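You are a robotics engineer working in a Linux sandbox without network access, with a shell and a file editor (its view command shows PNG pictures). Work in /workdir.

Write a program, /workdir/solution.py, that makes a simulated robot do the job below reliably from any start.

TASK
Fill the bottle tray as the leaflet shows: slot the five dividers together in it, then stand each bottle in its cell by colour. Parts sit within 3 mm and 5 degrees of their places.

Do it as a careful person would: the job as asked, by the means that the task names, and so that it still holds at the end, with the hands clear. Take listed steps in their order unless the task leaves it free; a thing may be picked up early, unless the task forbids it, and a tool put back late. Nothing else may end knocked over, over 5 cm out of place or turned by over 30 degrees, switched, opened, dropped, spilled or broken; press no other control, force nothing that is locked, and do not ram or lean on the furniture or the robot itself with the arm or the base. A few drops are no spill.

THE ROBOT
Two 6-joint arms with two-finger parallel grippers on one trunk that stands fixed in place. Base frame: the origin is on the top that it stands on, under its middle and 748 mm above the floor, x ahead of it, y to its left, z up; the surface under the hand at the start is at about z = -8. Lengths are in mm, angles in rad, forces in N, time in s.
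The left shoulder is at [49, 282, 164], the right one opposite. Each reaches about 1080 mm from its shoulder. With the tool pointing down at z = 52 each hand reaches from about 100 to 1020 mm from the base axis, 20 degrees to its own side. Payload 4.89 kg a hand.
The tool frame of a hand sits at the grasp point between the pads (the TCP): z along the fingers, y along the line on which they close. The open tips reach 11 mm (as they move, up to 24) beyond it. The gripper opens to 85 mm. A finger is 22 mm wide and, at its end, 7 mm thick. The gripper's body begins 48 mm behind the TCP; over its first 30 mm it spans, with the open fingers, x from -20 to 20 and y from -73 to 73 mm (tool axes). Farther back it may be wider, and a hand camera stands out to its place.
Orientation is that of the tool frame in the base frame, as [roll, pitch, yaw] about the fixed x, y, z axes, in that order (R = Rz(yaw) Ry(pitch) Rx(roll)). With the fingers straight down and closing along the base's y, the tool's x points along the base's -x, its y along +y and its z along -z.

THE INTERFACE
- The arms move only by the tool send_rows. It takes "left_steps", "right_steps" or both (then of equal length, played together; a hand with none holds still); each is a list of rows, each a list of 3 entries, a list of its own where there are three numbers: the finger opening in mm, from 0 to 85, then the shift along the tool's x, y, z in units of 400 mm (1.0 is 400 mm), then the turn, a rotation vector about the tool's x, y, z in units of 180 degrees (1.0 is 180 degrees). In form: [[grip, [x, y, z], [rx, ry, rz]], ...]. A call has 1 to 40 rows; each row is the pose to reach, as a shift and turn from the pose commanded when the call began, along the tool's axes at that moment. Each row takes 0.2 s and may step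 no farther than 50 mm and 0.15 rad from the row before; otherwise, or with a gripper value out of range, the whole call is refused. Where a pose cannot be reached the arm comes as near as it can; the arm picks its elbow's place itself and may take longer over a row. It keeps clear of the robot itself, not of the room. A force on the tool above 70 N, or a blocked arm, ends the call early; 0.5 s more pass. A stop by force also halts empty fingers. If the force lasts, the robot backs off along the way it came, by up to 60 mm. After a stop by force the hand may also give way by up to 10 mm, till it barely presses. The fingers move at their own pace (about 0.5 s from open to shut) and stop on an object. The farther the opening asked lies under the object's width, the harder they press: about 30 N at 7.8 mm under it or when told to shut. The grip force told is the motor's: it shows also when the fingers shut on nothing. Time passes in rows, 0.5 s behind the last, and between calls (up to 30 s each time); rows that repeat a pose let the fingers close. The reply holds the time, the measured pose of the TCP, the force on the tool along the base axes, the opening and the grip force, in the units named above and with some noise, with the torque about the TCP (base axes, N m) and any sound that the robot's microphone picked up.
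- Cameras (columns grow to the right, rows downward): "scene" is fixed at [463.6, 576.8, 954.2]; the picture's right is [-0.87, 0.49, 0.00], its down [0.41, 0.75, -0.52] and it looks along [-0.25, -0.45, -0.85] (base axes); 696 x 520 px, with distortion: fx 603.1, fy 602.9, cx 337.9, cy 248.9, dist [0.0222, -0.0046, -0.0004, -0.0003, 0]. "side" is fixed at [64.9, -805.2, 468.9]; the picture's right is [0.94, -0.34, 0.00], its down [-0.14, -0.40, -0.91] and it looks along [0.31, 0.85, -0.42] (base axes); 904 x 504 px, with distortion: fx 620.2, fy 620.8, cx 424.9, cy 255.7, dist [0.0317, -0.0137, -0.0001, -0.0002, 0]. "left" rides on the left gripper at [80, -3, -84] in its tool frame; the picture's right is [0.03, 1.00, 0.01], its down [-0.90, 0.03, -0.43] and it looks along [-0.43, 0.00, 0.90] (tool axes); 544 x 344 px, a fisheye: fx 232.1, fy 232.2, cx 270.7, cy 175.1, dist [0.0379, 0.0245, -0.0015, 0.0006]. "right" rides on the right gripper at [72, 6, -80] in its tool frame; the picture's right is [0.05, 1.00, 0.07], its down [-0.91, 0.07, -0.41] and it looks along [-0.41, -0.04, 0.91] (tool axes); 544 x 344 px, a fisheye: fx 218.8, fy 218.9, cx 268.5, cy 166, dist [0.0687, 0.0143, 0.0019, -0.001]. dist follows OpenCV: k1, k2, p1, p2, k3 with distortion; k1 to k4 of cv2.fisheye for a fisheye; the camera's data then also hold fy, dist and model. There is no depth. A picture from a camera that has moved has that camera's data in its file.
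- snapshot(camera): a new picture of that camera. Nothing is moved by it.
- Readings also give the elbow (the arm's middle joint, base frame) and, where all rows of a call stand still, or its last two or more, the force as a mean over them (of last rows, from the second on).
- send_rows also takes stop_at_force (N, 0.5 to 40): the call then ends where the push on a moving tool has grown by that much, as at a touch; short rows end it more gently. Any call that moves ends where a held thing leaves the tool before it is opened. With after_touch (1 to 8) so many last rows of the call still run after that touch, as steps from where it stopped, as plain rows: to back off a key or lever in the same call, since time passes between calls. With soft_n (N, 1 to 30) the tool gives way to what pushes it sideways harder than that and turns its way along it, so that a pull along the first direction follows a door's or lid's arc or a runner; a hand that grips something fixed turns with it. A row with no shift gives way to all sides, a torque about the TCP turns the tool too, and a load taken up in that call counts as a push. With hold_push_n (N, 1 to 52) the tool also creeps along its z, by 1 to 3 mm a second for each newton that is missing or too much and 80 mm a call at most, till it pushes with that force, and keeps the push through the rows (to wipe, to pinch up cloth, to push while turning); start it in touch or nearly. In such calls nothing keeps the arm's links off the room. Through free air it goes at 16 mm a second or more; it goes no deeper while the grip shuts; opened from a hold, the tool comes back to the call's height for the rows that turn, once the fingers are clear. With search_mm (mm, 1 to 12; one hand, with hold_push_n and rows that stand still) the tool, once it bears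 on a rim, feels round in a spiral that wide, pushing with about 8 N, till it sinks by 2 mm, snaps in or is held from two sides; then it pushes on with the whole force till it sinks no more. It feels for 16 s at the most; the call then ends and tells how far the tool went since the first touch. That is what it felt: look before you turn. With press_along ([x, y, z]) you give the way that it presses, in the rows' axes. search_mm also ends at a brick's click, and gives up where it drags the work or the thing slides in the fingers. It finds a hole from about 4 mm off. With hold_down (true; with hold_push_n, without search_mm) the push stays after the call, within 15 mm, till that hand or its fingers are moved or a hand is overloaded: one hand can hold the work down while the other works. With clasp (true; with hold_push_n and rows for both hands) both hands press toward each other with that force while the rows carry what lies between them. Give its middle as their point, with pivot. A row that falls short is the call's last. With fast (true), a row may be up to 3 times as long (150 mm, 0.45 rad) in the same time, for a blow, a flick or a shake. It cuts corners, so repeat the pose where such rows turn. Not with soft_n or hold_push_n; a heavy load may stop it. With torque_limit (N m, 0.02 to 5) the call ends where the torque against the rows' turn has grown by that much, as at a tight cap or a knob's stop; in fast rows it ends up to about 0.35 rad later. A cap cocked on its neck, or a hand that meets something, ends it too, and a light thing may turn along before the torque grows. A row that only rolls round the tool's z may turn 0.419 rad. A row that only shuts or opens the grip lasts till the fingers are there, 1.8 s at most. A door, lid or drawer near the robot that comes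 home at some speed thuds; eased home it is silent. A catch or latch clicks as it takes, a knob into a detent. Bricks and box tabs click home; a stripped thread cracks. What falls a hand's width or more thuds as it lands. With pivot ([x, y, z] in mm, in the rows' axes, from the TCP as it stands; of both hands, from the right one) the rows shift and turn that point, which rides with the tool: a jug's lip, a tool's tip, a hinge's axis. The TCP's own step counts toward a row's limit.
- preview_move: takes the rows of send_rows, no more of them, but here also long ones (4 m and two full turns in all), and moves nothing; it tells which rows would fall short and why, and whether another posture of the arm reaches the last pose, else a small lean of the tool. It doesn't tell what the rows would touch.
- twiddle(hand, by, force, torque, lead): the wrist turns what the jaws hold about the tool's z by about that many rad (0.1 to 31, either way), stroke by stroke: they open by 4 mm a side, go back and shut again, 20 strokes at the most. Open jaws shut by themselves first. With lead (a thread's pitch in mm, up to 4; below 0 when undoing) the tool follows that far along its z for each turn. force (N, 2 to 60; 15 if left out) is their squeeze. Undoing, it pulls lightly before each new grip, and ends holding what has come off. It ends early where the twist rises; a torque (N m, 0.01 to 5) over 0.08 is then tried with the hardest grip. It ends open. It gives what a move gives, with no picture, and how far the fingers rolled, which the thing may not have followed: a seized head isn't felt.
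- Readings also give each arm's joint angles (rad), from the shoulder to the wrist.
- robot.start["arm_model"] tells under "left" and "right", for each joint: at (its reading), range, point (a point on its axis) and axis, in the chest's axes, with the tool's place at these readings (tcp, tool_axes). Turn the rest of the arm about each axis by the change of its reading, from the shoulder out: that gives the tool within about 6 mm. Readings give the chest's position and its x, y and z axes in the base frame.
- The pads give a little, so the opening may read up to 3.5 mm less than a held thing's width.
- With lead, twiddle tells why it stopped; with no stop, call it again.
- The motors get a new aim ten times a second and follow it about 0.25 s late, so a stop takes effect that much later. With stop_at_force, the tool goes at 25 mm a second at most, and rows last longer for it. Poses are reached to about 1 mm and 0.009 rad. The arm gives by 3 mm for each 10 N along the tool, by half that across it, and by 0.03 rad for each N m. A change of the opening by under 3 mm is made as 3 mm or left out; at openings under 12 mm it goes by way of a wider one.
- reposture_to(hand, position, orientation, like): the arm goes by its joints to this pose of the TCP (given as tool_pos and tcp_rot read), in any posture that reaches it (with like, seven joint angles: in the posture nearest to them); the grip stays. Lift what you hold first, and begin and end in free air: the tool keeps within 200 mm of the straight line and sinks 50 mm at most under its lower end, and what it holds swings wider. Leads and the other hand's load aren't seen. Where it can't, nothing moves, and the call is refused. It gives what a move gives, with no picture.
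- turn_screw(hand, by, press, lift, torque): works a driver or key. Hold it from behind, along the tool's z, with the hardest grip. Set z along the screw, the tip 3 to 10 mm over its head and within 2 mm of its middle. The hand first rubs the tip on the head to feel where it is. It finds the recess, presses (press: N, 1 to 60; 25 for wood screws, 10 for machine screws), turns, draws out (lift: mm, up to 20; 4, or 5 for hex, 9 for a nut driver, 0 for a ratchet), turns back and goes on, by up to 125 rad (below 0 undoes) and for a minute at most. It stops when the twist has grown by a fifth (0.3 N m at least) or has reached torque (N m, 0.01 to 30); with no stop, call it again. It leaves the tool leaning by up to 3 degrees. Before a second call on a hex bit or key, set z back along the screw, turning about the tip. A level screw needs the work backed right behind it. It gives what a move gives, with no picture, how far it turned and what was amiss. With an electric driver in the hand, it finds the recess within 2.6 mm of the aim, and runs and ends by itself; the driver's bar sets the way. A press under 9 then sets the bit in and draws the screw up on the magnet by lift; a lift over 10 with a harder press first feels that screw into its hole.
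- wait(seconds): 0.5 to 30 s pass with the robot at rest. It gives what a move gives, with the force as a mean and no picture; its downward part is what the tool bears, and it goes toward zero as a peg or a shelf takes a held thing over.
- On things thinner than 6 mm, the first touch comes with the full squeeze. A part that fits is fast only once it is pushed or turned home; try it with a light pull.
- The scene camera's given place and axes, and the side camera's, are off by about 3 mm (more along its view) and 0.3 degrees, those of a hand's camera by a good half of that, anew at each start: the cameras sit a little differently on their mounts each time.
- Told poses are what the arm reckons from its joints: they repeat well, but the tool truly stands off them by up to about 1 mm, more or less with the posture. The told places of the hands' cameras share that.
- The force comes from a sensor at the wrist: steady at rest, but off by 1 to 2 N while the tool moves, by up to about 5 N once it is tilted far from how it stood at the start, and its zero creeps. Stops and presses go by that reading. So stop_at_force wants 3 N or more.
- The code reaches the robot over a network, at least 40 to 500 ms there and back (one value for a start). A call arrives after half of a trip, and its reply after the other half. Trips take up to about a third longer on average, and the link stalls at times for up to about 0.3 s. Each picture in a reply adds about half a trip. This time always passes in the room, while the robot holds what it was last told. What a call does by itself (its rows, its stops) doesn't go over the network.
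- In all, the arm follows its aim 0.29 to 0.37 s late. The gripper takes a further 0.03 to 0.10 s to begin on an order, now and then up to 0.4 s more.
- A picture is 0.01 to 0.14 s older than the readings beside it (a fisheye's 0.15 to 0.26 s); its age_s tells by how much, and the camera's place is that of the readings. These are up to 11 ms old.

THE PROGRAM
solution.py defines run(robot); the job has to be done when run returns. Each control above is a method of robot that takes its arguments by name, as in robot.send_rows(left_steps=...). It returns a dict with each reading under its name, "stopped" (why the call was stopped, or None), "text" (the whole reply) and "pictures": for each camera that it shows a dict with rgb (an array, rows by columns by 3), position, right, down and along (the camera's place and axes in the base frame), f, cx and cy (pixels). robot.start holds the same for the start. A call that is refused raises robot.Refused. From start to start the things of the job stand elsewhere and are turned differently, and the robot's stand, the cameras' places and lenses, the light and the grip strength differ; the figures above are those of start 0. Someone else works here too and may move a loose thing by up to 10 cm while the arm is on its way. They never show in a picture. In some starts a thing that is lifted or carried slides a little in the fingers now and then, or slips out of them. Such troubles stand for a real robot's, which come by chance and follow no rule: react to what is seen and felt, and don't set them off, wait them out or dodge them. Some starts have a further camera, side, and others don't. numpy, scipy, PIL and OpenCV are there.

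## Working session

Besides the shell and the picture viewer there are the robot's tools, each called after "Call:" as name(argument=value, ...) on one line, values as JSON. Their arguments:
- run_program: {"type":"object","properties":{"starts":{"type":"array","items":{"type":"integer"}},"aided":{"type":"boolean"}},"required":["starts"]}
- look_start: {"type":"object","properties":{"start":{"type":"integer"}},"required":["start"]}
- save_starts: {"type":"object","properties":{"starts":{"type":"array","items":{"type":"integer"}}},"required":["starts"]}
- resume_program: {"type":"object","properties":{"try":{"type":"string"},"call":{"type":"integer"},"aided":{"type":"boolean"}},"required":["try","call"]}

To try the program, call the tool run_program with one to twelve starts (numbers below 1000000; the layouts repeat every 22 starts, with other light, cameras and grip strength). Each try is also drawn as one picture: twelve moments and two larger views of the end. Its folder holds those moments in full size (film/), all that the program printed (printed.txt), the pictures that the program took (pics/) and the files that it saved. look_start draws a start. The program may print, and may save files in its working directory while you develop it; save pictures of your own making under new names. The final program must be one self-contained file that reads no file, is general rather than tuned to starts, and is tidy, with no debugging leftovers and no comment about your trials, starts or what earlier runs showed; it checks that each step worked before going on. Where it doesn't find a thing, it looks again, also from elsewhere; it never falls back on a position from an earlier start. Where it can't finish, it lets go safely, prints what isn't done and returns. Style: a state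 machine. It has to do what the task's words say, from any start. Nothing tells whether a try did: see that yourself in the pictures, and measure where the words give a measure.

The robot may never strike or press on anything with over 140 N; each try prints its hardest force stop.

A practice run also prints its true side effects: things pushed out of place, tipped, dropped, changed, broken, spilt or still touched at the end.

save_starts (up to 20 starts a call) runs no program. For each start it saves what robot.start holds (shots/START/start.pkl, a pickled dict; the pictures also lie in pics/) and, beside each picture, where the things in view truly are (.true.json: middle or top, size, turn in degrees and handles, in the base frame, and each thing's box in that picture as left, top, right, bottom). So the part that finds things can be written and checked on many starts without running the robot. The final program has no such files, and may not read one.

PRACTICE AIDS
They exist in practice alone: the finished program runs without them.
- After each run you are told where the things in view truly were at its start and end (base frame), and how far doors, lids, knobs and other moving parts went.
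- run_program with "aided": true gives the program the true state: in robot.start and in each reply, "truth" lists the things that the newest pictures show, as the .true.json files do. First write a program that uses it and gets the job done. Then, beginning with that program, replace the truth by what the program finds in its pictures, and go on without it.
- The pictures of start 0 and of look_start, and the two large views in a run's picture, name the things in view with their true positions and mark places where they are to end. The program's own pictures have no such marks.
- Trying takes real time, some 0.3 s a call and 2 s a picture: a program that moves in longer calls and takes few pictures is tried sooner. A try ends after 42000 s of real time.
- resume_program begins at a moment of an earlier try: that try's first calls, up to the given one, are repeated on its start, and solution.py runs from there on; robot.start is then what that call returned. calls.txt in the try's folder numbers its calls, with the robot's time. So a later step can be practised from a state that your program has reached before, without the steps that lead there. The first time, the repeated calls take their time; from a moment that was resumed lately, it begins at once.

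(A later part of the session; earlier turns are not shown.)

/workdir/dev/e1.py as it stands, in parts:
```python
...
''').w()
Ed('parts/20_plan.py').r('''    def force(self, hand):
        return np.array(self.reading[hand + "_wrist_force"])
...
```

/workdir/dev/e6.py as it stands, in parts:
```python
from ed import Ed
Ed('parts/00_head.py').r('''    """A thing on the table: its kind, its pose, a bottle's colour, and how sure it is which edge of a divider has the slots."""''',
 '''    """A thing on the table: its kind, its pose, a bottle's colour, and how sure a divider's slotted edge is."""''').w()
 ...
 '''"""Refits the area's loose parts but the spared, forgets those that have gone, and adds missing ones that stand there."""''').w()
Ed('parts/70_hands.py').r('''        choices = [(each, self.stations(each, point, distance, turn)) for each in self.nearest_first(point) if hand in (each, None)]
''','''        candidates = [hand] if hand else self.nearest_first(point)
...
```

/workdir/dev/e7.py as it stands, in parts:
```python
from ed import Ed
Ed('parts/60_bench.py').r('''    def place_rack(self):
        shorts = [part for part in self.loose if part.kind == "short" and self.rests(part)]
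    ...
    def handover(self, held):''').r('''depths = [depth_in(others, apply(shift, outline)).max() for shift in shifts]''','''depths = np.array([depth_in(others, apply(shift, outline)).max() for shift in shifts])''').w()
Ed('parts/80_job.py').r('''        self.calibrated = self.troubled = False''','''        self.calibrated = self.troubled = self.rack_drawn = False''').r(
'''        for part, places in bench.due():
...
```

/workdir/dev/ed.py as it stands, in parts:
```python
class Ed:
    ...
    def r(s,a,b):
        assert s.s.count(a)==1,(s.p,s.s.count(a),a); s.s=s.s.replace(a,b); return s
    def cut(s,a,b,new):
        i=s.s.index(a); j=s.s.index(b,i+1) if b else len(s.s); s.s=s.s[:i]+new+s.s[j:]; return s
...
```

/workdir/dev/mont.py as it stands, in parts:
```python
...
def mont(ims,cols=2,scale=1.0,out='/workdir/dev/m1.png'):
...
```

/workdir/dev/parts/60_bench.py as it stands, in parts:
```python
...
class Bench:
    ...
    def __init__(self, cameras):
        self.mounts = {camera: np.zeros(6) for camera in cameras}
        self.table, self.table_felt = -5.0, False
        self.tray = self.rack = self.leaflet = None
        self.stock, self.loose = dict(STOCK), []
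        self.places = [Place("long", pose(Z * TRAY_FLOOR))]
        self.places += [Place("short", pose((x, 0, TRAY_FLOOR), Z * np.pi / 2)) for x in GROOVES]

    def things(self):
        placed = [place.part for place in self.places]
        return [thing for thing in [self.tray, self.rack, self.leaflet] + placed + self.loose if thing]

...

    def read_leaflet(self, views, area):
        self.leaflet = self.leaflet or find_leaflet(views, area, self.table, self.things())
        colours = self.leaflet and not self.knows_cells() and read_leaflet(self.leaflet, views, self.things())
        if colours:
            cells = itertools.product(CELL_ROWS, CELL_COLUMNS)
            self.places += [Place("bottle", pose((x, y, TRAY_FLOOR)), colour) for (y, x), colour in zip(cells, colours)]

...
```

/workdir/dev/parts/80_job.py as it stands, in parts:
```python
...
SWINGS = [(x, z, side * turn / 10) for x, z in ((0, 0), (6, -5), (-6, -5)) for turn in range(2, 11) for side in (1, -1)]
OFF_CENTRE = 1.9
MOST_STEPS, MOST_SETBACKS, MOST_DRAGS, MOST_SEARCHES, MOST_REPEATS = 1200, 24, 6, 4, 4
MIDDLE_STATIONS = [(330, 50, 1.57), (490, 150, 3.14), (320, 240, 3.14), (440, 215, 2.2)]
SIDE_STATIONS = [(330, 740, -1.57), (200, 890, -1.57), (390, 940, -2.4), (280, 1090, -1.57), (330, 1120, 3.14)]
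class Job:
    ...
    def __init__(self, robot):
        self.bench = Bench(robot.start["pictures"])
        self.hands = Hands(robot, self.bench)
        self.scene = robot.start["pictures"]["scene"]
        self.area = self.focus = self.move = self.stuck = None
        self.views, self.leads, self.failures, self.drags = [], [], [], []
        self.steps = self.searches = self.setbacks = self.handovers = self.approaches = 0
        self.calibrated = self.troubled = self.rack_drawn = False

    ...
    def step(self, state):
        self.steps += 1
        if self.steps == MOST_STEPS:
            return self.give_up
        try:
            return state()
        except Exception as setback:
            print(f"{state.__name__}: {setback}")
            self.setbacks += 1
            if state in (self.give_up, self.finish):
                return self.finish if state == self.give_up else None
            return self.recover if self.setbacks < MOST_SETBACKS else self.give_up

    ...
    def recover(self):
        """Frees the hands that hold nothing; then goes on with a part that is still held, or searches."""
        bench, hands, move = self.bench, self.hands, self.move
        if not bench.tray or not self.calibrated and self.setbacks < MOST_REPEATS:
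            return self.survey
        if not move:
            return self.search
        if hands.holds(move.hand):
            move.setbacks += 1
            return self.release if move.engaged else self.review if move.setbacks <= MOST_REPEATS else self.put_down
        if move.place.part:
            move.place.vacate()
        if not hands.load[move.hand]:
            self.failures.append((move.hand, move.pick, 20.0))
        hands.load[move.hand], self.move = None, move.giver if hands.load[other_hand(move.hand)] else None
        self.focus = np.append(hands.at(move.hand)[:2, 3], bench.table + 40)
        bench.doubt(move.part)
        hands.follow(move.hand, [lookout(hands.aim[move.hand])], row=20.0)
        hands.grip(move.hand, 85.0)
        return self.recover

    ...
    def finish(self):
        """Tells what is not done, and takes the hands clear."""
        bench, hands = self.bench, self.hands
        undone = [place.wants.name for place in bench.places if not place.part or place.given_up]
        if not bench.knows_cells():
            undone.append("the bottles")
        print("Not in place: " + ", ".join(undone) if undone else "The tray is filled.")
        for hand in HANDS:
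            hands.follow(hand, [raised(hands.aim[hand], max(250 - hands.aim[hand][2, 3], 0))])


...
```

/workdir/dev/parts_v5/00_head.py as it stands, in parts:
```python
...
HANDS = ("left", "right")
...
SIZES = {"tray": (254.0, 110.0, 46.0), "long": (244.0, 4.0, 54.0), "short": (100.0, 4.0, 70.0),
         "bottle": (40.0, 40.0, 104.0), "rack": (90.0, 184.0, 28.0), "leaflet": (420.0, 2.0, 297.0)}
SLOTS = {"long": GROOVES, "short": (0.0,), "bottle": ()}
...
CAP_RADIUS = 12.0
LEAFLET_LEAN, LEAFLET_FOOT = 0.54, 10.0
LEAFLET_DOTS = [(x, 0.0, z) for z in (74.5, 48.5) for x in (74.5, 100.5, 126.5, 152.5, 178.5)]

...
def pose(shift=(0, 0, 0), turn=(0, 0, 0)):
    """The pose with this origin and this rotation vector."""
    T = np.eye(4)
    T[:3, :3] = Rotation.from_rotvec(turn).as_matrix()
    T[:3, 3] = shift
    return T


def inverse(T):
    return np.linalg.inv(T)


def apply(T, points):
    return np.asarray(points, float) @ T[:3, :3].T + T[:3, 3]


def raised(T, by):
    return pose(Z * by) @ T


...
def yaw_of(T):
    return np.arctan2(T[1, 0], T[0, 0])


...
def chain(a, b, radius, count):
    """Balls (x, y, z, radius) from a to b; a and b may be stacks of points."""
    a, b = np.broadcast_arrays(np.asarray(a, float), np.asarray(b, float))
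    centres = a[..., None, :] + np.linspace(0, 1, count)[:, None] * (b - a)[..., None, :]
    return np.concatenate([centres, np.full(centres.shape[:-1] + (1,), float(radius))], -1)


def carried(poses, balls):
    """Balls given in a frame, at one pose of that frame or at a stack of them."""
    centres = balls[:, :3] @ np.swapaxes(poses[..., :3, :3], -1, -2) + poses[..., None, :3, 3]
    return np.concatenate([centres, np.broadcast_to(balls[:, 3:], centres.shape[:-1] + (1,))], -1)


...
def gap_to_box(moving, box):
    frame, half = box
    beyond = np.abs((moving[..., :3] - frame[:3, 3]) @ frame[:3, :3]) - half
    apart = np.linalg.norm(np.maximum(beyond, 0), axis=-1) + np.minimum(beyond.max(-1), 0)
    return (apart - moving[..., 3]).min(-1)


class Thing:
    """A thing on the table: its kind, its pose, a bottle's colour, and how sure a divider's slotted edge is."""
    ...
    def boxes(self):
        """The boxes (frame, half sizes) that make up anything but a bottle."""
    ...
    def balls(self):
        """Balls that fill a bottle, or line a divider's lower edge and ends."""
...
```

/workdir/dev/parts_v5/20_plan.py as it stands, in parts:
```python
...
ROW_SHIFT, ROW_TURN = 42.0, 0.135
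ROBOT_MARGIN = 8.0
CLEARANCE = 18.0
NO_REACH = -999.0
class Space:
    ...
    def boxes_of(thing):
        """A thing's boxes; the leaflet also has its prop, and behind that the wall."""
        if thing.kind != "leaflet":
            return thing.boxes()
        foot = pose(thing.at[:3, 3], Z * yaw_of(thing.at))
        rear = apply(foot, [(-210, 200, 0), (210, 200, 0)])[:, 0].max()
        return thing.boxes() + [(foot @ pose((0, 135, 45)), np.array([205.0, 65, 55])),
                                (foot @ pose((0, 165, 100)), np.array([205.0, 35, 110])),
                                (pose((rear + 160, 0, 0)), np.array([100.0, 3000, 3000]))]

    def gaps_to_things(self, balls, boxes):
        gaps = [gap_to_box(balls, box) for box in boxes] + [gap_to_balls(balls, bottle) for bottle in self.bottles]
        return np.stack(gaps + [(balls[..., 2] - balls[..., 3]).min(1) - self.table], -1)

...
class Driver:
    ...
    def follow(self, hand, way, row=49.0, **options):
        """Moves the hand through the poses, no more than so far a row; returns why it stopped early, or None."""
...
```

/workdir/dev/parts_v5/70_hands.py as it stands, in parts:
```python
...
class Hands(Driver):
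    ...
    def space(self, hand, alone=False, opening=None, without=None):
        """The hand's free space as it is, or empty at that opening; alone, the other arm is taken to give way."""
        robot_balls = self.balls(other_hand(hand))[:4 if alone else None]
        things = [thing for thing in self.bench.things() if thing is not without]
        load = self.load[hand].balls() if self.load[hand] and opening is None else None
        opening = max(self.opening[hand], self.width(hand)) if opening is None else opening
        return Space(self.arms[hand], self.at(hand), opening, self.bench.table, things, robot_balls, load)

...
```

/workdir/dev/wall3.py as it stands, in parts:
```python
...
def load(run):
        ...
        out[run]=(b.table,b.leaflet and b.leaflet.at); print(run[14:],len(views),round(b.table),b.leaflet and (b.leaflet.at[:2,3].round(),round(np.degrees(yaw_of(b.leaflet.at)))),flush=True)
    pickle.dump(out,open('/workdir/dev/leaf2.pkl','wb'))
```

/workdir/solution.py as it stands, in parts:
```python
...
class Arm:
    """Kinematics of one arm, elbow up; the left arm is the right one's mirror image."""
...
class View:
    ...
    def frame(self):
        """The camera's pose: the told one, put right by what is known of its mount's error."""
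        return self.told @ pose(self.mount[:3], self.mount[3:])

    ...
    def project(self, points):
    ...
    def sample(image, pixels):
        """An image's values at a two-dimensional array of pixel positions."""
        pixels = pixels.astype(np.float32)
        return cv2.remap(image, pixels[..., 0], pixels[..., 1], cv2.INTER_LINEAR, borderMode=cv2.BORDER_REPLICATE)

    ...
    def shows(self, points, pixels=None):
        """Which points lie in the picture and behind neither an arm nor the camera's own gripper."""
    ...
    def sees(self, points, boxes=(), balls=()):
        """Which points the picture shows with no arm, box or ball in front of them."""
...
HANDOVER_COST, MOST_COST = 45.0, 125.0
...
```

View /workdir/dev/m1.png

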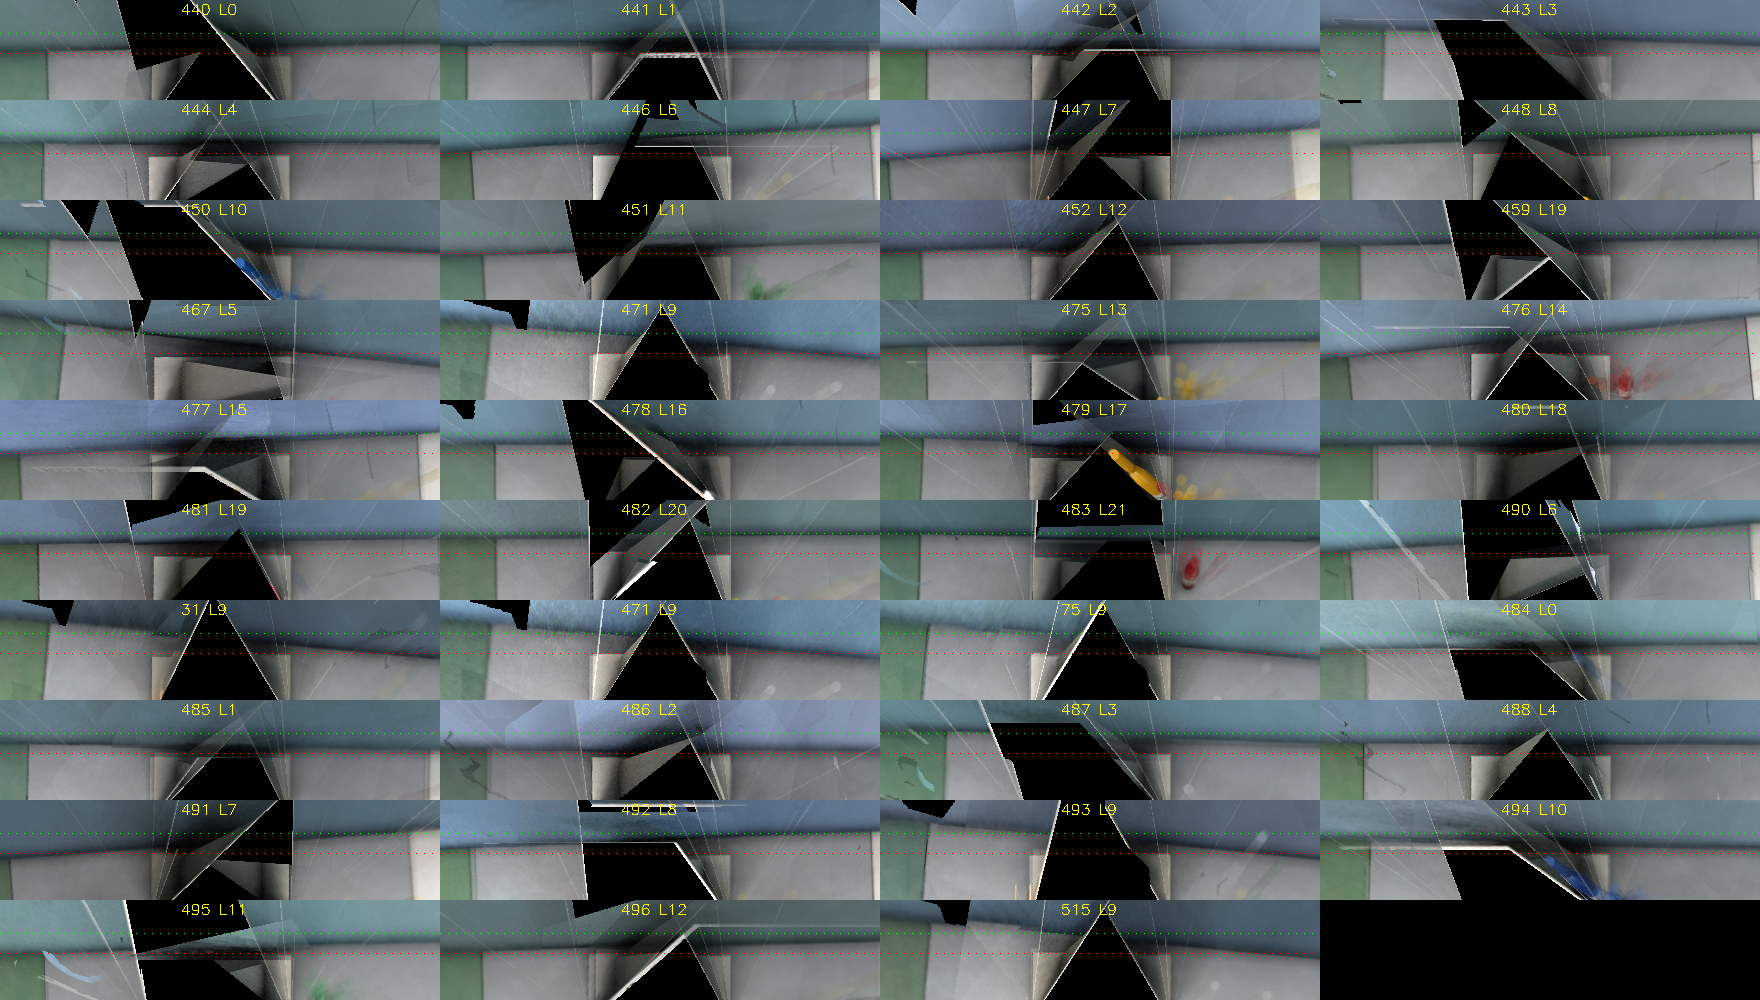

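```bash
cd /workdir; cat dev/parts/75_grips.py; python -c "
import pickle
s=pickle.load(open('runs/045_start488/state.pkl','rb'))
print([ (k,str(v)[:40]) for k,v in s['start'].items() if k not in ('pictures','truth','text','arm_model') and not k.startswith('left')])
print(s['reps'][0]['text'][:400])"; cat dev/debug.py | head -60; grep -n "def depth_in" -A14 dev/parts/55_fallen.py
```

```text
# ---------------------------------------------------------------------------- choosing a grip

PAD = 11.0
APPROACH, LOOK_RISE = 32.0, 23.0
LIFT = {"long": 85.0, "short": 85.0, "bottle": 25.0}
ARRIVAL = {"long": 85.0, "short": 90.0, "bottle": 128.0}
ENTRY = {"long": 62.0, "short": 66.0, "bottle": 80.0}
HANDOVER_COST, MOST_COST = 45.0, 125.0
DRAGS = np.array([pose(turn=Z * k * np.pi / 12)[:3, 0] * length for length in (40, 80) for k in range(24)])
DRIFTS, SKEWS = (0.6, 1.2), (0.07, 0.13, 0.16, 0.22, 0.29, 0.36, 0.44, 0.52, 0.6)
RACK_PULLS, RACK_TURNS = (0, 16, 32), (0, 0.2, -0.2, 0.3, -0.3, 0.4, -0.4)
MEETINGS = np.array([
    tool_down((x, y, z), yaw, lean) @ pose(turn=X * roll) for x, y, z, yaw, lean, roll in
    itertools.product((340, 420, 260), (0, 90, -90), (250, 330), (0, 0.5, -0.5), (0, 0.4, -0.4), (0, 0.35, -0.35))])


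class Grip:
    """How a hand holds a part.

    frame lies between the pads and has the tool's axes; it is given in the part's frame. The openings
    are those to take and to leave the part with, and give is how much shallower the fingers may hold it.
    To reach farther, the pads may come askew by skew; the part then lines up with them as it is lifted.
    To get out from under the shoulder, the part may move along its length by drift for each mm that it rises.
    """

    def __init__(self, frame, width, openings, give, cost, skew=0.0, drift=0.0):
        self.point, self.width, self.give, self.cost = frame[:3, 3], width, give, cost
        self.slack, self.drift = 2 * PAD * abs(skew), drift
        self.openings = (openings[0] + self.slack, openings[1])
        self.tool = frame @ pose(Z * (PAD - tip_reach(width)))
        self.taking = pose(self.point, X * skew) @ pose(-self.point) @ self.tool

    def way_up(self, at, rise, tilt):
        """The tool poses that draw the part out along its own upright, unless it lies, and raise it."""
        held, found = inverse(self.tool), inverse(self.taking)
        drawn = rise if self.slack or self.drift else 20.0 * (tilt < 1.1)
        way = [at @ pose((found - held)[:3, 3] + by * (held[:3, 2] + self.drift * held[:3, 0])) for by in (0, drawn)]
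        return way + [raised(way[-1], rise - drawn)]

    def sweep(self):
        """The points that the fingertips pass as they shut, as balls in the tool frame."""
        return np.array([(x, side * opening / 2, tip_reach(opening) - 2, 0) for x in (-10, -5, 0, 5, 10) for side in (-1, 1)
                         for opening in np.linspace(self.width, self.openings[0], 4)])


def face_grip(kind, x, z, lean, cost, skew=0.0, drift=0.0):
    _, thickness, height = SIZES[kind]
    return Grip(tool_down((x, 0, z), 0, lean), thickness, (16.0, 14.0), min(z, height - z) + 1, cost, skew, drift)


def placing_grips(kind, skews=(0.0,), drifts=(0.0,)):
    """Grips that leave the part's lower end free to go into the tray, the handiest first."""
    top, leans = SIZES[kind][2], (0, 0.3, -0.3, 0.55, -0.55, 0.8, -0.8)
    if kind == "bottle":
        return [Grip(tool_down(Z * (top - 8), 0, lean), 2 * CAP_RADIUS, (48.0, 34.0), 4, 20 * abs(lean))
                for lean in leans + (1.05, -1.05, 1.3, -1.3)]
    spots = [(20, 12), (-20, 12), (32, 12), (-32, 12), (20, 2), (-20, 2)] if kind == "short" else [(0, 8), (48, 8), (-48, 8)]
    grips = [face_grip(kind, x, top - inset, lean, 20 * abs(lean) + 7 * k, skew, drift)
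             for k, (x, inset) in enumerate(spots) for lean in leans for skew in skews for drift in drifts]
    return sorted(grips, key=lambda grip: grip.cost)


def holding_grips(kind):
    """Grips that serve to hold the part out to the other hand: round a bottle's body, on a divider's faces or edges."""
    length, _, height = SIZES[kind]
    leans = np.linspace(-np.pi, np.pi, 16, endpoint=False)
    if kind == "bottle":
        grips = [Grip(tool_down(Z * z, 0, lean), 2 * BOTTLE_RADIUS, (60.0, 56.0), 2, 6 * abs(np.cos(lean)) + k)
                 for k, z in enumerate((42, 20)) for lean in leans]
    else:
        corners = itertools.product((length / 2 - 14, 14 - length / 2), (12, height - 12))
        grips = [face_grip(kind, x, z, lean, 0) for x, z in corners for lean in leans]
        spots = (28, -28, 0, 42, -42) if kind == "short" else (48, -48, 0, 96, -96, 114, -114)
        ways = [(np.eye(4), 6, 4), (pose(turn=Y * 0.35), 6, 13), (pose(turn=Y * -0.35), 6, 13), (pose(Z * (2 - PAD)), 1, 20)]
        grips += [Grip(pose((x, 0, height / 2), X * side * np.pi / 2) @ way, height, (height + 15, height + 15), give, cost + k)
                  for k, x in enumerate(spots) for side in (-1, 1) for way, give, cost in ways]

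    def clear_of_palm(grip):
        balls = tool_balls(grip.width)
        palm = carried(grip.tool, balls[balls[:, 2] < -65])
        return (depth_in([Thing(kind, np.eye(4))], palm[:, :3]) + palm[:, 3]).max() < -12

    return list(filter(clear_of_palm, grips))


def spins(kind):
    """The turns about its upright that leave a part as it is."""
    count = 16 if kind == "bottle" else 2
    return np.array([pose(turn=Z * 2 * np.pi * k / count) for k in range(count)])


def backed(at, by):
    """Tool poses drawn back in the plane of the pads: upward where that is upright, else along the fingers."""
    closing, pointing, back = at[..., :3, 1], at[..., :3, 2], at.copy()
    back[..., :3, 3] += by * unit(Z - closing * closing[..., 2:] - 2 * np.abs(closing[..., 2:]) * pointing)
    return back


def lookout(pick):
    """From where a hand looks at the part before it takes it."""
    return raised(backed(pick, APPROACH), LOOK_RISE)


def tightness(room):
    """The cost of having so little room; it is infinite where there is none."""
    return np.where(room > -2, 0.6 * np.maximum(10 - room, 0) + 30 * (room < 0.5), np.inf)


class Move:
    """One hand's plan to take a part, maybe from a giver's move, and to put it in its place or else to hand it on.

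    spin turns the grip round the part where it is taken, and end_spin where it is put; end_spin is None to hand it on.
    With rack_shift, the part only serves as a handle by which its rack is moved so.
    """

    def __init__(self, hand, part, place, grip, spin, end_spin, cost):
        self.hand, self.part, self.place, self.grip = hand, part, place, grip
        self.spin, self.end_spin, self.cost = spin, end_spin, cost
        self.giver = self.rack_shift = None
        self.watched, self.entry = False, ENTRY[part.kind]
        self.tries = self.setbacks = 0

    @property
    def pick(self):
        return self.part.at @ self.spin @ self.grip.taking

    @property
    def engaged(self):
        """Whether the part has to stay in its place while it is put right: a short divider would draw the long one out."""
        return self.entry < ENTRY[self.part.kind]


class Planner:
    """Chooses how to bring one part to one place; failures tell with which hand and pose taking has gone wrong, and how badly."""

    def __init__(self, hands, part, place, failures):
        self.hands, self.part, self.place, self.failures = hands, part, place, failures
        self.bench, self.spins = hands.bench, spins(part.kind)
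        self.others = [thing for thing in self.bench.things() if thing is not part]

    def shunning(self, hand, picks):
        costs = np.zeros(len(picks))
        for failed_hand, at, cost in self.failures:
            apart = inverse(at) @ picks
            near, alike = np.linalg.norm(apart[:, :3, 3], axis=1) < 45, np.linalg.norm(turn_of(apart), axis=1) < 0.6
            costs += (failed_hand == hand) * near * cost * (0.3 + 0.7 * alike)
        return costs

    def load_room(self, hand, tool, way, others=()):
        """The least gap from the part, held with the tool at that pose, to the shoulder and the others along a way."""
        load = carried(inverse(tool), Thing(self.part.kind, np.eye(4)).balls())
        gaps = [gap_to_balls(carried(at, load), self.hands.arms[hand].solve(at)[2][0][:, :7]) for at in way]
        return np.min(gaps + [-depth_in(others, carried(at, load)[..., :3]).max(1) - 8 for at in way if others], axis=0)

    def pick_costs(self, hand, grip):
        """For each spin, the cost of taking the part where it is."""
        picks = self.part.at @ self.spins @ grip.taking
        space = self.hands.space(hand, True, grip.openings[0], self.part)
        *lifted, top = (grip.way_up(picks, rise, self.part.tilt)[-1] for rise in (40, 100, LIFT[self.part.kind] + 30))
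        wishes = [space.room(picks), self.hands.space(hand, True, 85.0, self.part).room(lookout(picks))]
        rooms = [space.room(poses) for poses in (backed(picks, grip.give), backed(picks, APPROACH), top)]
        rooms.append(self.load_room(hand, grip.taking, lifted, self.others if grip.drift else ()))
        costs = tightness(np.min(rooms, axis=0)) + self.shunning(hand, picks)
        costs[depth_in(self.others, carried(picks, grip.sweep())[..., :3]).max(1) > -1.5] = np.inf
        return costs + sum(np.minimum(tightness(room), 15) for room in wishes) / 3

    def put_costs(self, hand, grip, tool=None):
        """For each spin, the cost of putting the part in its place; tool is the hand's pose at the part, if not the grip's."""
        tool = grip.tool if tool is None else tool
        puts = self.bench.goal(self.place) @ self.spins @ tool
        space = self.hands.space(hand, True, grip.openings[1], self.part)
        rooms = [space.room(raised(puts, share * ARRIVAL[self.part.kind])) for share in (0, 0.5, 1)]
        return tightness(np.min(rooms + [self.load_room(hand, tool, [raised(puts, 40), raised(puts, 100)])], axis=0))

    def ways_to_put(self, hand):
        """The grips with which the hand can put the part in its place: cost, grip and best spin."""
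        costs = ((grip, self.put_costs(hand, grip)) for grip in placing_grips(self.part.kind))
        return [(grip.cost + cost.min(), grip, self.spins[cost.argmin()]) for grip, cost in costs if cost.min() < np.inf]

    def spin_as_held(self, move):
        """The best spin with which the move's hand can put the part in its place as it now holds it, or None."""
        load = self.hands.load[move.hand].at
        turns = turn_of(inverse(self.hands.at(move.hand) @ load) @ self.bench.goal(self.place) @ self.spins)
        costs = self.put_costs(move.hand, move.grip, inverse(load)) + np.linalg.norm(turns, axis=1)
        return self.spins[costs.argmin()] if costs.min() < np.inf else None

    def direct_move(self, grips, best=None):
        """The handiest move by which one hand brings the part to the place, unless the best so far is better."""
        part, goal = self.part, self.bench.goal(self.place)
        engaged = self.bench.sits_in(part, self.place)
        for grip, (rank, hand) in itertools.product(grips, enumerate(self.hands.nearest_first(part.middle))):
            arm = self.hands.arms[hand]
            taking, putting = arm.solve(part.at @ self.spins @ grip.taking), arm.solve(goal @ self.spins @ grip.tool)
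            if not (taking[1].any() and putting[1].any()) or best and best.cost < grip.cost + 14 * rank + 3:
                continue
            rolls = [taking[0][:, 5], putting[0][:, 5]]
            total = grip.cost + 14 * rank + np.add.outer(self.pick_costs(hand, grip), self.put_costs(hand, grip))
            total += (40 if engaged else 0.4) * np.abs(np.subtract.outer(*rolls)) + 0.2 * np.add.outer(*np.abs(rolls))
            first, last = np.unravel_index(total.argmin(), total.shape)
            if total.min() < (best.cost if best else np.inf):
                best = Move(hand, part, self.place, grip, self.spins[first], self.spins[last], total.min())
        if best and engaged:
            best.entry = max(part.at[2, 3] - goal[2, 3], 0) + 2
        return best

    def first_move(self):
        """The handiest move that brings the part to the place, or on its way there; or None."""
        kind = self.part.kind
        best = self.direct_move(placing_grips(kind))
        if kind != "bottle" and self.part.tilt < 0.3 and not self.bench.tray.covers(self.part.middle, 40):
            for ways in [{"drifts": (drift, -drift)} for drift in DRIFTS] + [{"skews": (skew, -skew)} for skew in SKEWS]:
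                if not best or best.cost > HANDOVER_COST + 5:
                    best = self.direct_move(placing_grips(kind, **ways), best)
        if best and (best.engaged or best.cost < HANDOVER_COST + 5):
            return best
        placers = [hand for hand in HANDS if self.ways_to_put(hand)]
        for hand, grip in itertools.product(HANDS if placers else (), holding_grips(kind) + placing_grips(kind)):
            total = grip.cost + HANDOVER_COST * (1 if other_hand(hand) in placers else 1.6) + self.pick_costs(hand, grip)
            if total.min() < (best.cost if best else np.inf):
                best = Move(hand, self.part, self.place, grip, self.spins[total.argmin()], None, total.min())
        return best

    def rack_move(self):
        """If dividers in the full rack are beyond reach, a move that draws the rack a little nearer by the part; or None."""
        rack, racked = self.bench.rack, self.bench.racked()
        arm = self.hands.arms[self.hands.nearest_first(rack.middle)[0]]

        def remoteness(shift):
            """For each divider, the cost of the handiest grip that reaches it after this shift."""
            reached = lambda part, grip: arm.solve(lookout(shift @ part.at @ self.spins @ grip.tool))[1].any()
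            return [next((grip.cost for grip in placing_grips(part.kind) if reached(part, grip)), MOST_COST) for part in racked]

        far = np.linalg.norm(rack.middle - arm.base) > UPPER_ARM + FOREARM and MOST_COST in remoteness(np.eye(4))
        move = self.direct_move(placing_grips(self.part.kind)) if far else None
        if not move or move.cost > MOST_COST:
            return None
        toward = Y * np.sign((arm.base - rack.middle) @ rack.at[:3, 1])
        shifts = [rack.at @ pose(toward * pull, Z * turn) @ inverse(rack.at) for pull in RACK_PULLS for turn in RACK_TURNS]
        outline = np.vstack([part.balls()[:, :3] for part in racked])
        others = [thing for thing in self.others if thing not in racked + [rack]]
        depths = np.array([depth_in(others, apply(shift, outline)).max() for shift in shifts])
        fine = (depths <= max(depths[0], -30)) & arm.solve(lookout(shifts @ move.pick))[1]
        move.rack_shift = min(itertools.compress(shifts, fine), key=lambda shift: sum(remoteness(shift)), default=shifts[0])
        return None if move.rack_shift is shifts[0] else move

    def handover(self, held):
        """The pose at which the move that holds the part offers it, and the other hand's move; or None."""
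        taker, load = other_hand(held.hand), self.hands.load[held.hand]
        ways = self.ways_to_put(taker) + [(2 * HANDOVER_COST + grip.cost, grip, None) for grip in holding_grips(load.kind)]
        fingers = np.vstack([tool_balls(held.grip.width), tool_balls(held.grip.openings[1])])
        for (cost, grip, end_spin), spin in itertools.product(sorted(ways, key=lambda way: way[0]), self.spins):
            taken = load.at @ spin @ grip.tool
            crosswise = 0.9 < angle_between(taken[:3, 2], Z) < 2.4
            if crosswise and gap_to_balls(carried(taken, tool_balls(grip.openings[0])), fingers) > 14:
                offer = self.meeting(held.hand, taken, grip)
                if offer is not None:
                    move = Move(taker, self.part, self.place, grip, spin, end_spin, cost)
                    move.giver = held
                    return offer, move
        return None

    def meeting(self, giver, taken, grip):
        """A pose for the giver at which both tools point down and toward each other; taken is the taker's pose in its frame."""
        hands, taker = self.hands, other_hand(giver)
        down, across = unit(Z + taken[:3, 2]), unit(Z - taken[:3, 2]) * hands.arms[taker].side
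        between = stacked([hands.load[giver].middle], np.stack([np.cross(across, down), across, down], -1))
        offers = raised(MEETINGS, self.bench.table) @ inverse(between)
        offers = offers[hands.space(giver, True).room(offers) > 12]
        for way in (lambda at: at, lookout):
            offers = offers[hands.space(taker, True, 85.0).room(way(offers @ taken)) > 12]
        for offer in offers[self.shunning(taker, offers @ taken) == 0][:40]:
            pick, giving = offer @ taken, hands.arms[giver].balls(offer, hands.width(giver))
            way = [(pick, grip.openings[0]), (backed(pick, APPROACH), grip.openings[0]), (lookout(pick), 85.0)]
            if min(gap_to_balls(hands.arms[taker].balls(*step), giving) for step in way) > 12:
                return offer
        return None

    def may_drag(self):
        """Whether the part has fallen, and could be put in its place if only it could be taken."""
        fallen = not self.bench.rests(self.part) and not self.bench.sits_in(self.part, self.place)
        return fallen and any(self.ways_to_put(hand) for hand in HANDS)

    def drag(self, tried):
        """A hand, its pose with the shut fingertips on the part, and a shift toward free room unlike those tried; or None."""
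        part, hands = self.part, self.hands
        outline = apply(part.at, edges_of(part, part.middle + 500 * Z)[:, :3])
        ways = outline + np.linspace(0, 1, 9)[:, None, None, None] * DRAGS[:, None]
        depths = depth_in(self.others, ways)
        rubbing = np.maximum(depths - np.maximum(depths[0], -3), 0).sum(2).mean(0)
        remoteness = np.maximum(np.abs(part.middle[0] + DRAGS[:, 0] - 330) - 130, 0)
        costs = rubbing + np.maximum(depths[-1].max(1), -50) + 0.3 * remoteness
        costs += sum(40 * (angle_between(DRAGS, shift) < 0.5) for shift in tried)
        shifts = DRAGS[np.argsort(costs)[:10]]
        for shift, hand, share in itertools.product(shifts, hands.nearest_first(part.middle), (0.5, 0.25, 0)):
            ahead = np.clip(np.linalg.norm(part.size) * unit(shift) @ part.at[:3, :3], -part.size, part.size) / 2
            point = part.middle + Z * part.size[1] / 2 + part.at[:3, :3] @ (share * ahead * [part.kind != "bottle", 0, 1])
            poses = np.array([tool_down(point, yaw, lean) @ pose(-Z * FINGER_REACH)
                              for lean in (0, 0.5, -0.5) for yaw in np.arange(8) * np.pi / 4])
            space = hands.space(hand, True, 0.0, part)
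            rooms = np.min([space.room(pose(by) @ poses) for by in (0 * Z, shift / 2, shift, 70 * Z)], axis=0)
            if rooms.max() > 0:
                return hand, poses[np.argmax(rooms > min(rooms.max(), 8) - 1)], shift
        return None
[('stopped', 'stopped in row 21 (right hand): the arm '), ('time_s', '885.1'), ('right_tool_pos', '[470.2, -144.5, 99.4]'), ('right_tcp_rot', '[-2.643, -0.64, 2.473]'), ('right_wrist_force', '[-1.9, -0.9, 0.5]'), ('right_ft_torque', '[0.05, -0.29, -0.07]'), ('right_grip_width', '85.2'), ('right_grip_force', '0.1'), ('right_joint angles', '[0.251, 0.543, 0.0, 1.527, 1.288, 1.443,'), ('right_elbow', '[271.1, -358.9, 528.0]'), ("right joints allow a turn about the tool's z of", '[2.269, -3.665]'), ('the right wrist leant on something, up to 60 N', ''), ('chest position', '[-0.0, 0.2, 164.1]'), ('chest axes', '[[1.0, 0.0, 0.0], [0.0, 1.0, 0.0], [0.0,'), ('hardest press of base, trunk or arm so far', '60 N'), ('stops so far', '1'), ('stopped in row 21 (right hand)', 'the arm was blocked (hand on something o')]
taken


# ======================= development wrapper (not part of the final program)
import pickle, time, traceback
np.set_printoptions(precision=1, suppress=True, linewidth=200)
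TRUE_NAME = {'floor polish bottle': 'red bottle', 'lemon oil bottle': 'yellow bottle', 'pine wash bottle': 'green bottle', 'rinse aid bottle': 'blue bottle', 'silver dip bottle': 'white bottle'}
INJECT = []
DROP_SIDE = False
LOG = open('log.txt', 'w')
def log(*a): print(*a, file=LOG, flush=True)
def run(robot):
    if DROP_SIDE and int(abs(robot.start['left_tool_pos'][0]) * 10) % 2: robot.start['pictures'].pop('side', None); log('no side camera')
    job = Job(robot); hands, bench = job.hands, job.bench; shots = []; cur = {'state': '', 'truth': [], 'fits': []}
    def picture(camera):
        rep = robot.snapshot(camera=camera); p = rep['pictures'][camera]; cur['truth'] = (cur['truth'] if cur.get('t') == hands.reading['time_s'] else []) + (rep.get('truth') or []); cur['t'] = hands.reading['time_s']
        q = dict(p); q['rgb'] = cv2.imencode('.png', p['rgb'])[1]
        shots.append(dict(cam=camera, tag=cur['state'], pic=q, at={h: hands.at(h) for h in HANDS}, width={h: hands.width(h) for h in HANDS}, truth=rep.get('truth'),
                          things=[(t.kind, t.at.copy(), t.colour) for t in bench.things()], table=bench.table, mounts={k: m.copy() for k, m in bench.mounts.items()},
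                          placed=[bool(p.part) for p in bench.places], focus=job.focus, part=job.move and (job.move.part.kind, job.move.part.colour),
                          load={h: l and l.at.copy() for h, l in hands.load.items()}))
        return p
    hands.picture = picture
    fit_init = Fit.__init__
    def logged(self, *a, **k):
        fit_init(self, *a, **k); cur['fits'].append(self)
    Fit.__init__ = logged
    follow = hands.follow
    def follow_logged(hand, way, **k):
        s = follow(hand, way, **k)
        snd = [l for l in hands.reading['text'].split('\n') if 'sound' in l.lower() or 'heard' in l.lower()]
        if s or snd or 'hold_push_n' in k or job.move and job.move.grip.slack and cur['state'] in ('grasp', 'lift') and hands.opening[hand] == 0: log('      stop', hand, hands.at(hand)[:3, 3], 'F', np.array(hands.reading[hand + '_wrist_force']), 'w', hands.width(hand), 'HARD' if 'limit' in (s or '') else (s or '')[:40], snd + [l[50:] for l in hands.reading['text'].split('\n') if 'out of reach' in l], 'short %.1f' % (hands.at(hand)[2, 3] - way[-1][2, 3]))
        return s
    hands.follow = follow_logged
    reaches = hands.reaches
    def reaches_logged(hand, way):
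        ok = reaches(hand, way)
        if not ok: log('      stop PREVIEW', hand, way[0][:3, 3], way[-1][:3, 3], len(way), robot.preview_move(**hands.rows(hand, np.array(way)[:40], True))['text'][:200])
        return ok
    hands.reaches = reaches_logged
    rng = np.random.default_rng(int(abs(robot.start['right_tool_pos'][0] + robot.start['pictures']['left']['f']) * 100)); send = robot.send_rows; inj = {'load': None, 'left': None, 'n': 0}
    odds = INJECT[rng.integers(len(INJECT))] if INJECT and robot.start['left_tool_pos'][1] < 700 else dict(until=5); log('inject', odds)
    class Proxy:
        def __getattr__(self, n): return getattr(robot, n)
        def send_rows(self, **k):
            m = job.move; key = m and m.hand + '_steps'
            if m and hands.load[m.hand] and key in k and cur['state'] in ('grasp', 'lift', 'carry'):
                if inj['load'] is not hands.load[m.hand]:
                    inj['load'] = hands.load[m.hand]; inj['left'] = int(rng.integers(*odds.get('rows', (2, 14)))) if rng.random() < odds.get(m.part.kind, 0) and inj['n'] < odds.get('most', 99) and cur['state'] != 'carry' and bench.rests(m.part) else None
                if inj['left'] is not None:
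                    rows = k[key]; n = inj['left']; inj['left'] -= len(rows)
                    if n < len(rows):
                        inj['left'] = None; inj['n'] += 1; rows = rows[:n] + [[m.grip.width + 14] + r[1:] for r in (rows[n:] + rows[-1:] * 3)[:3]]
                        send(**{key: rows}); rep = send(**{key: [[0.0, [0, 0, 0], [0, 0, 0]]]}); rep['stopped'] = 'INJECTED: the held thing left the tool'; return rep
            return send(**k)
    hands.robot = Proxy()
    hands.robot.Refused = robot.Refused
    def err(t):
        name = 'bottle tray' if t.kind == 'tray' else t.name
        c = [x for x in cur['truth'] if TRUE_NAME.get(x['name'], x['name']) == name]
        if not c: return ''
54:def depth_in(things, points):
55-    """How deep points lie in any of the things; outside them, it is below 0."""
56-    balls = np.concatenate([points, 0 * points[..., :1]], -1)[..., None, :]
57-    gaps = [gap_to_box(balls, box) for thing in things if thing.kind != "bottle" for box in thing.boxes()]
58-    return -np.min(gaps + [gap_to_balls(balls, thing.balls()) for thing in things if thing.kind == "bottle"], axis=0)
59-
60-
61-def edges_in_space(sheets, area, table, others):
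62-    """Straight edges that two views agree on and that belong to no known thing: their two ends, the clearest first."""
63-    found = [np.zeros((0, 2, 3))]
64-    for (a, rays_a), (b, rays_b) in itertools.combinations([(sheet.eye, sheet.straight_edges()) for sheet in sheets], 2):
65-        normal_a, normal_b = (unit(np.cross(rays[:, 0], rays[:, 1])) for rays in (rays_a, rays_b))
66-        i, j = np.nonzero(np.abs(normal_a @ normal_b.T) < 0.985)
67-        from_a, from_b = (eye + rays * ((normals @ (other - eye))[:, None] / (dot(rays, normals[:, None]) + 1e-9))[..., None]
68-                          for eye, other, rays, normals in ((a, b, rays_a[i], normal_b[j]), (b, a, rays_b[j], normal_a[i])))
```

```bash
cd /workdir/dev; cp -r parts parts_v6; cat > e8.py <<'E'
from ed import Ed
Ed('parts/00_head.py').r('''"leaflet": (420.0, 2.0, 297.0)}''','''"leaflet": (420.0, 2.0, 297.0),
         "wall": (6000.0, 1000.0, 2500.0)}''').r('''LEAFLET_LEAN, LEAFLET_FOOT = 0.54, 10.0
''','''LEAFLET_LEAN, LEAFLET_FOOT, LEAFLET_DEPTH = 0.54, 10.0, 200.0
''').w()
Ed('parts/20_plan.py').cut('''        """A thing's boxes; the leaflet''','''    def gaps_to_things''','''        """A thing's boxes; the leaflet also has its prop, and the wall a margin."""
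        if thing.kind != "leaflet":
            return [(frame, half + WALL_MARGIN * (thing.kind == "wall")) for frame, half in thing.boxes()]
        foot = pose(thing.at[:3, 3], Z * yaw_of(thing.at))
        return thing.boxes() + [(foot @ pose((0, 135, 45)), np.array([205.0, 65, 55])),
                                (foot @ pose((0, 165, 100)), np.array([205.0, 35, 110]))]

''').r('ROBOT_MARGIN = 8.0\n','ROBOT_MARGIN, WALL_MARGIN = 8.0, 20.0\n').w()
Ed('parts/50_find.py').r('''def read_leaflet(''','''def find_wall(leaflet, views, table):
    """The wall behind the leaflet, by the long line at its foot where the table's colour ends."""
    foot = pose((*leaflet.at[:2, 3], table), Z * yaw_of(leaflet.at))
    walls = np.array([foot @ pose(Y * (LEAFLET_DEPTH + back), Z * turn)
                      for back in range(0, 150, 3) for turn in np.arange(-0.25, 0.25, 0.005)])
    points, backward = carried(walls, chain(-600 * X, 600 * X, 0, 41))[..., :3], walls[:, None, :3, 1]
    scores = 0
    for view in views:
        before, behind = (view.sample(view.rgb, view.project(points + by * backward)) for by in (-9, 6))
        change = np.linalg.norm(before - behind, axis=-1) * (before[..., 0] > behind[..., 0])
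        scores = scores + (view.shows(points) * np.minimum(change, 0.4)).sum(1)
    return Thing("wall", walls[np.argmax(scores)])


def read_leaflet(''').w()
Ed('parts/60_bench.py').r('self.tray = self.rack = self.leaflet = None','self.tray = self.rack = self.leaflet = self.wall = None').r('''        colours = self.leaflet and not''','''        self.wall = self.wall or self.leaflet and find_wall(self.leaflet, views, self.table)
        colours = self.leaflet and not''').w()
Ed('parts/70_hands.py').r('''[thing for thing in self.bench.things() if thing is not without]''','''[thing for thing in self.bench.things() + [self.bench.wall] if thing and thing is not without]''').w()
Ed('parts/80_job.py').r('''        self.calibrated = self.troubled = self.rack_drawn = False''','''        self.calibrated = self.troubled = self.blocked = self.rack_drawn = False''').r('''            self.setbacks += 1
            if state in''','''            self.setbacks, self.blocked = self.setbacks + 1, "blocked" in str(setback)
            if state in''').r('''move.pick, 20.0))''','''move.pick, MOST_COST if self.blocked else 20.0))''').r('''        for hand in HANDS:
            hands.follow(hand, [raised(hands.aim[hand], max(250''','''        if ARM_PRESS in hands.reading:
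            print(f"An arm has pressed on something with up to {hands.reading[ARM_PRESS]}.")
        for hand in HANDS:
            hands.follow(hand, [raised(hands.aim[hand], max(250''').r('''"""Tells what is not done, and takes the hands clear."""''','''"""Tells what is not done and whether an arm has met anything, and takes the hands clear."""''').r('''OFF_CENTRE = 1.9
''','''OFF_CENTRE = 1.9
ARM_PRESS = "hardest press of base, trunk or arm so far"
''').w()
E
python e8.py && sh build.sh final
cat > wall5.py <<'E'
from wall3 import *
from mont import mont
import time
L=pickle.load(open('/workdir/dev/leaf2.pkl','rb')); ims=[]; W={}
for run,(table,at) in sorted(L.items(),key=lambda r:int(r[0].split('start')[1])%22):
    views,area=load(run); foot=pose((*at[:2,3],table),Z*yaw_of(at)); lf=Thing('leaflet',at); st=int(run.split('start')[1])
    t0=time.time(); wall=find_wall(lf,views,table); rel=inverse(foot)@wall.at; W[st]=(table,at,wall.at)
    w2=inverse(foot)@find_wall(lf,[v for v in views if v.hand],table).at
    print(st,'L',st%22,'back %.0f turn %.1f'%(rel[1,3],np.degrees(yaw_of(rel))),'| hands only %.0f %.1f'%(w2[1,3],np.degrees(yaw_of(w2))),'%.1fs'%(time.time()-t0))
    if st==488:
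        s=pickle.load(open('../runs/045_start488/state.pkl','rb'))['start']; T=pose(s['right_tool_pos']);T[:3,:3]=Rotation.from_euler('xyz',s['right_tcp_rot']).as_matrix()
        print('   gap at the stop',gap_to_box(Arm('right',s).balls(T,85),wall.boxes()[0]))
    ys,xs=np.meshgrid(np.arange(360,60,-3.),np.arange(-660,660,3.),indexing='ij')
    P=apply(foot,np.stack([xs,ys,0*xs],-1)); acc=0;tot=1e-6
    for v in views:
        ray=P-v.frame[:3,3]; d=np.linalg.norm(ray,axis=-1)
        w=v.sees(P.reshape(-1,3),lf.boxes()).reshape(xs.shape)*v.lens['f']/d*np.maximum(-ray[...,2]/d,0)
        acc=acc+w[...,None]*v.sample(v.rgb,v.project(P)); tot=tot+w
    im=np.ascontiguousarray(np.clip(acc/tot[...,None]*170,0,255).astype(np.uint8)[...,::-1])
    for p in apply(rel,[(x,0,0) for x in range(-650,651,40)]): cv2.circle(im,(int(round((p[0]+660)/3)),int(round((360-p[1])/3))),1,(0,0,255),-1)
    cv2.putText(im,'%d L%d'%(st,st%22),(180,14),0,0.5,(0,255,255),1); ims.append(im)
mont(ims,4,1.0); pickle.dump(W,open('walls.pkl','wb'))
E
python wall5.py; cp final_044.py ../solution.py
```

```text
2443 solution.py
440 L 0 back 215 turn 1.1 | hands only 215 1.1 0.9s
484 L 0 back 218 turn 0.9 | hands only 218 0.9 0.7s
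441 L 1 back 215 turn -0.6 | hands only 215 -0.6 0.7s
485 L 1 back 218 turn -0.9 | hands only 218 -0.9 0.7s
442 L 2 back 206 turn 0.0 | hands only 206 -0.3 0.7s
486 L 2 back 206 turn 0.0 | hands only 206 0.0 0.7s
443 L 3 back 248 turn -2.6 | hands only 248 -2.3 0.7s
487 L 3 back 248 turn -1.7 | hands only 248 -1.7 0.7s
444 L 4 back 227 turn 0.0 | hands only 227 0.0 0.7s
488 L 4 back 227 turn 0.0 | hands only 227 -0.3 0.7s
   gap at the stop -406.702795054802
467 L 5 back 233 turn -6.6 | hands only 233 -6.6 0.7s
446 L 6 back 245 turn 3.4 | hands only 242 3.7 0.8s
490 L 6 back 245 turn 4.0 | hands only 245 3.7 0.7s
447 L 7 back 224 turn 4.3 | hands only 227 4.6 0.7s
491 L 7 back 224 turn 3.7 | hands only 224 3.7 0.7s
448 L 8 back 239 turn 1.7 | hands only 239 1.7 0.7s
492 L 8 back 239 turn 2.3 | hands only 236 2.3 0.7s
471 L 9 back 242 turn -5.4 | hands only 239 -5.2 0.5s
31 L 9 back 245 turn -5.2 | hands only 242 -4.9 0.5s
471 L 9 back 242 turn -5.7 | hands only 236 -4.6 0.5s
75 L 9 back 239 turn -5.4 | hands only 239 -5.4 0.5s
493 L 9 back 242 turn -4.9 | hands only 242 -5.2 0.5s
515 L 9 back 245 turn -5.2 | hands only 245 -5.2 0.5s
450 L 10 back 221 turn -1.7 | hands only 221 -1.7 0.7s
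494 L 10 back 218 turn -0.3 | hands only 209 0.6 0.7s
451 L 11 back 209 turn 2.0 | hands only 212 2.0 0.7s
495 L 11 back 215 turn 1.7 | hands only 215 1.7 0.7s
452 L 12 back 218 turn 1.4 | hands only 218 1.4 0.7s
496 L 12 back 218 turn 1.4 | hands only 218 1.4 0.7s
475 L 13 back 227 turn 1.1 | hands only 227 0.9 0.7s
476 L 14 back 242 turn 5.4 | hands only 242 5.7 0.7s
477 L 15 back 221 turn 3.2 | hands only 221 3.2 0.7s
478 L 16 back 221 turn 0.0 | hands only 221 0.0 0.7s
479 L 17 back 218 turn -2.6 | hands only 218 -2.6 0.7s
480 L 18 back 224 turn 0.6 | hands only 224 0.3 0.7s
459 L 19 back 230 turn 1.1 | hands only 230 1.1 0.7s
481 L 19 back 233 turn 0.9 | hands only 233 0.9 0.7s
482 L 20 back 248 turn 0.9 | hands only 248 0.9 0.7s
483 L 21 back 245 turn -0.9 | hands only 248 -0.9 0.7s
```

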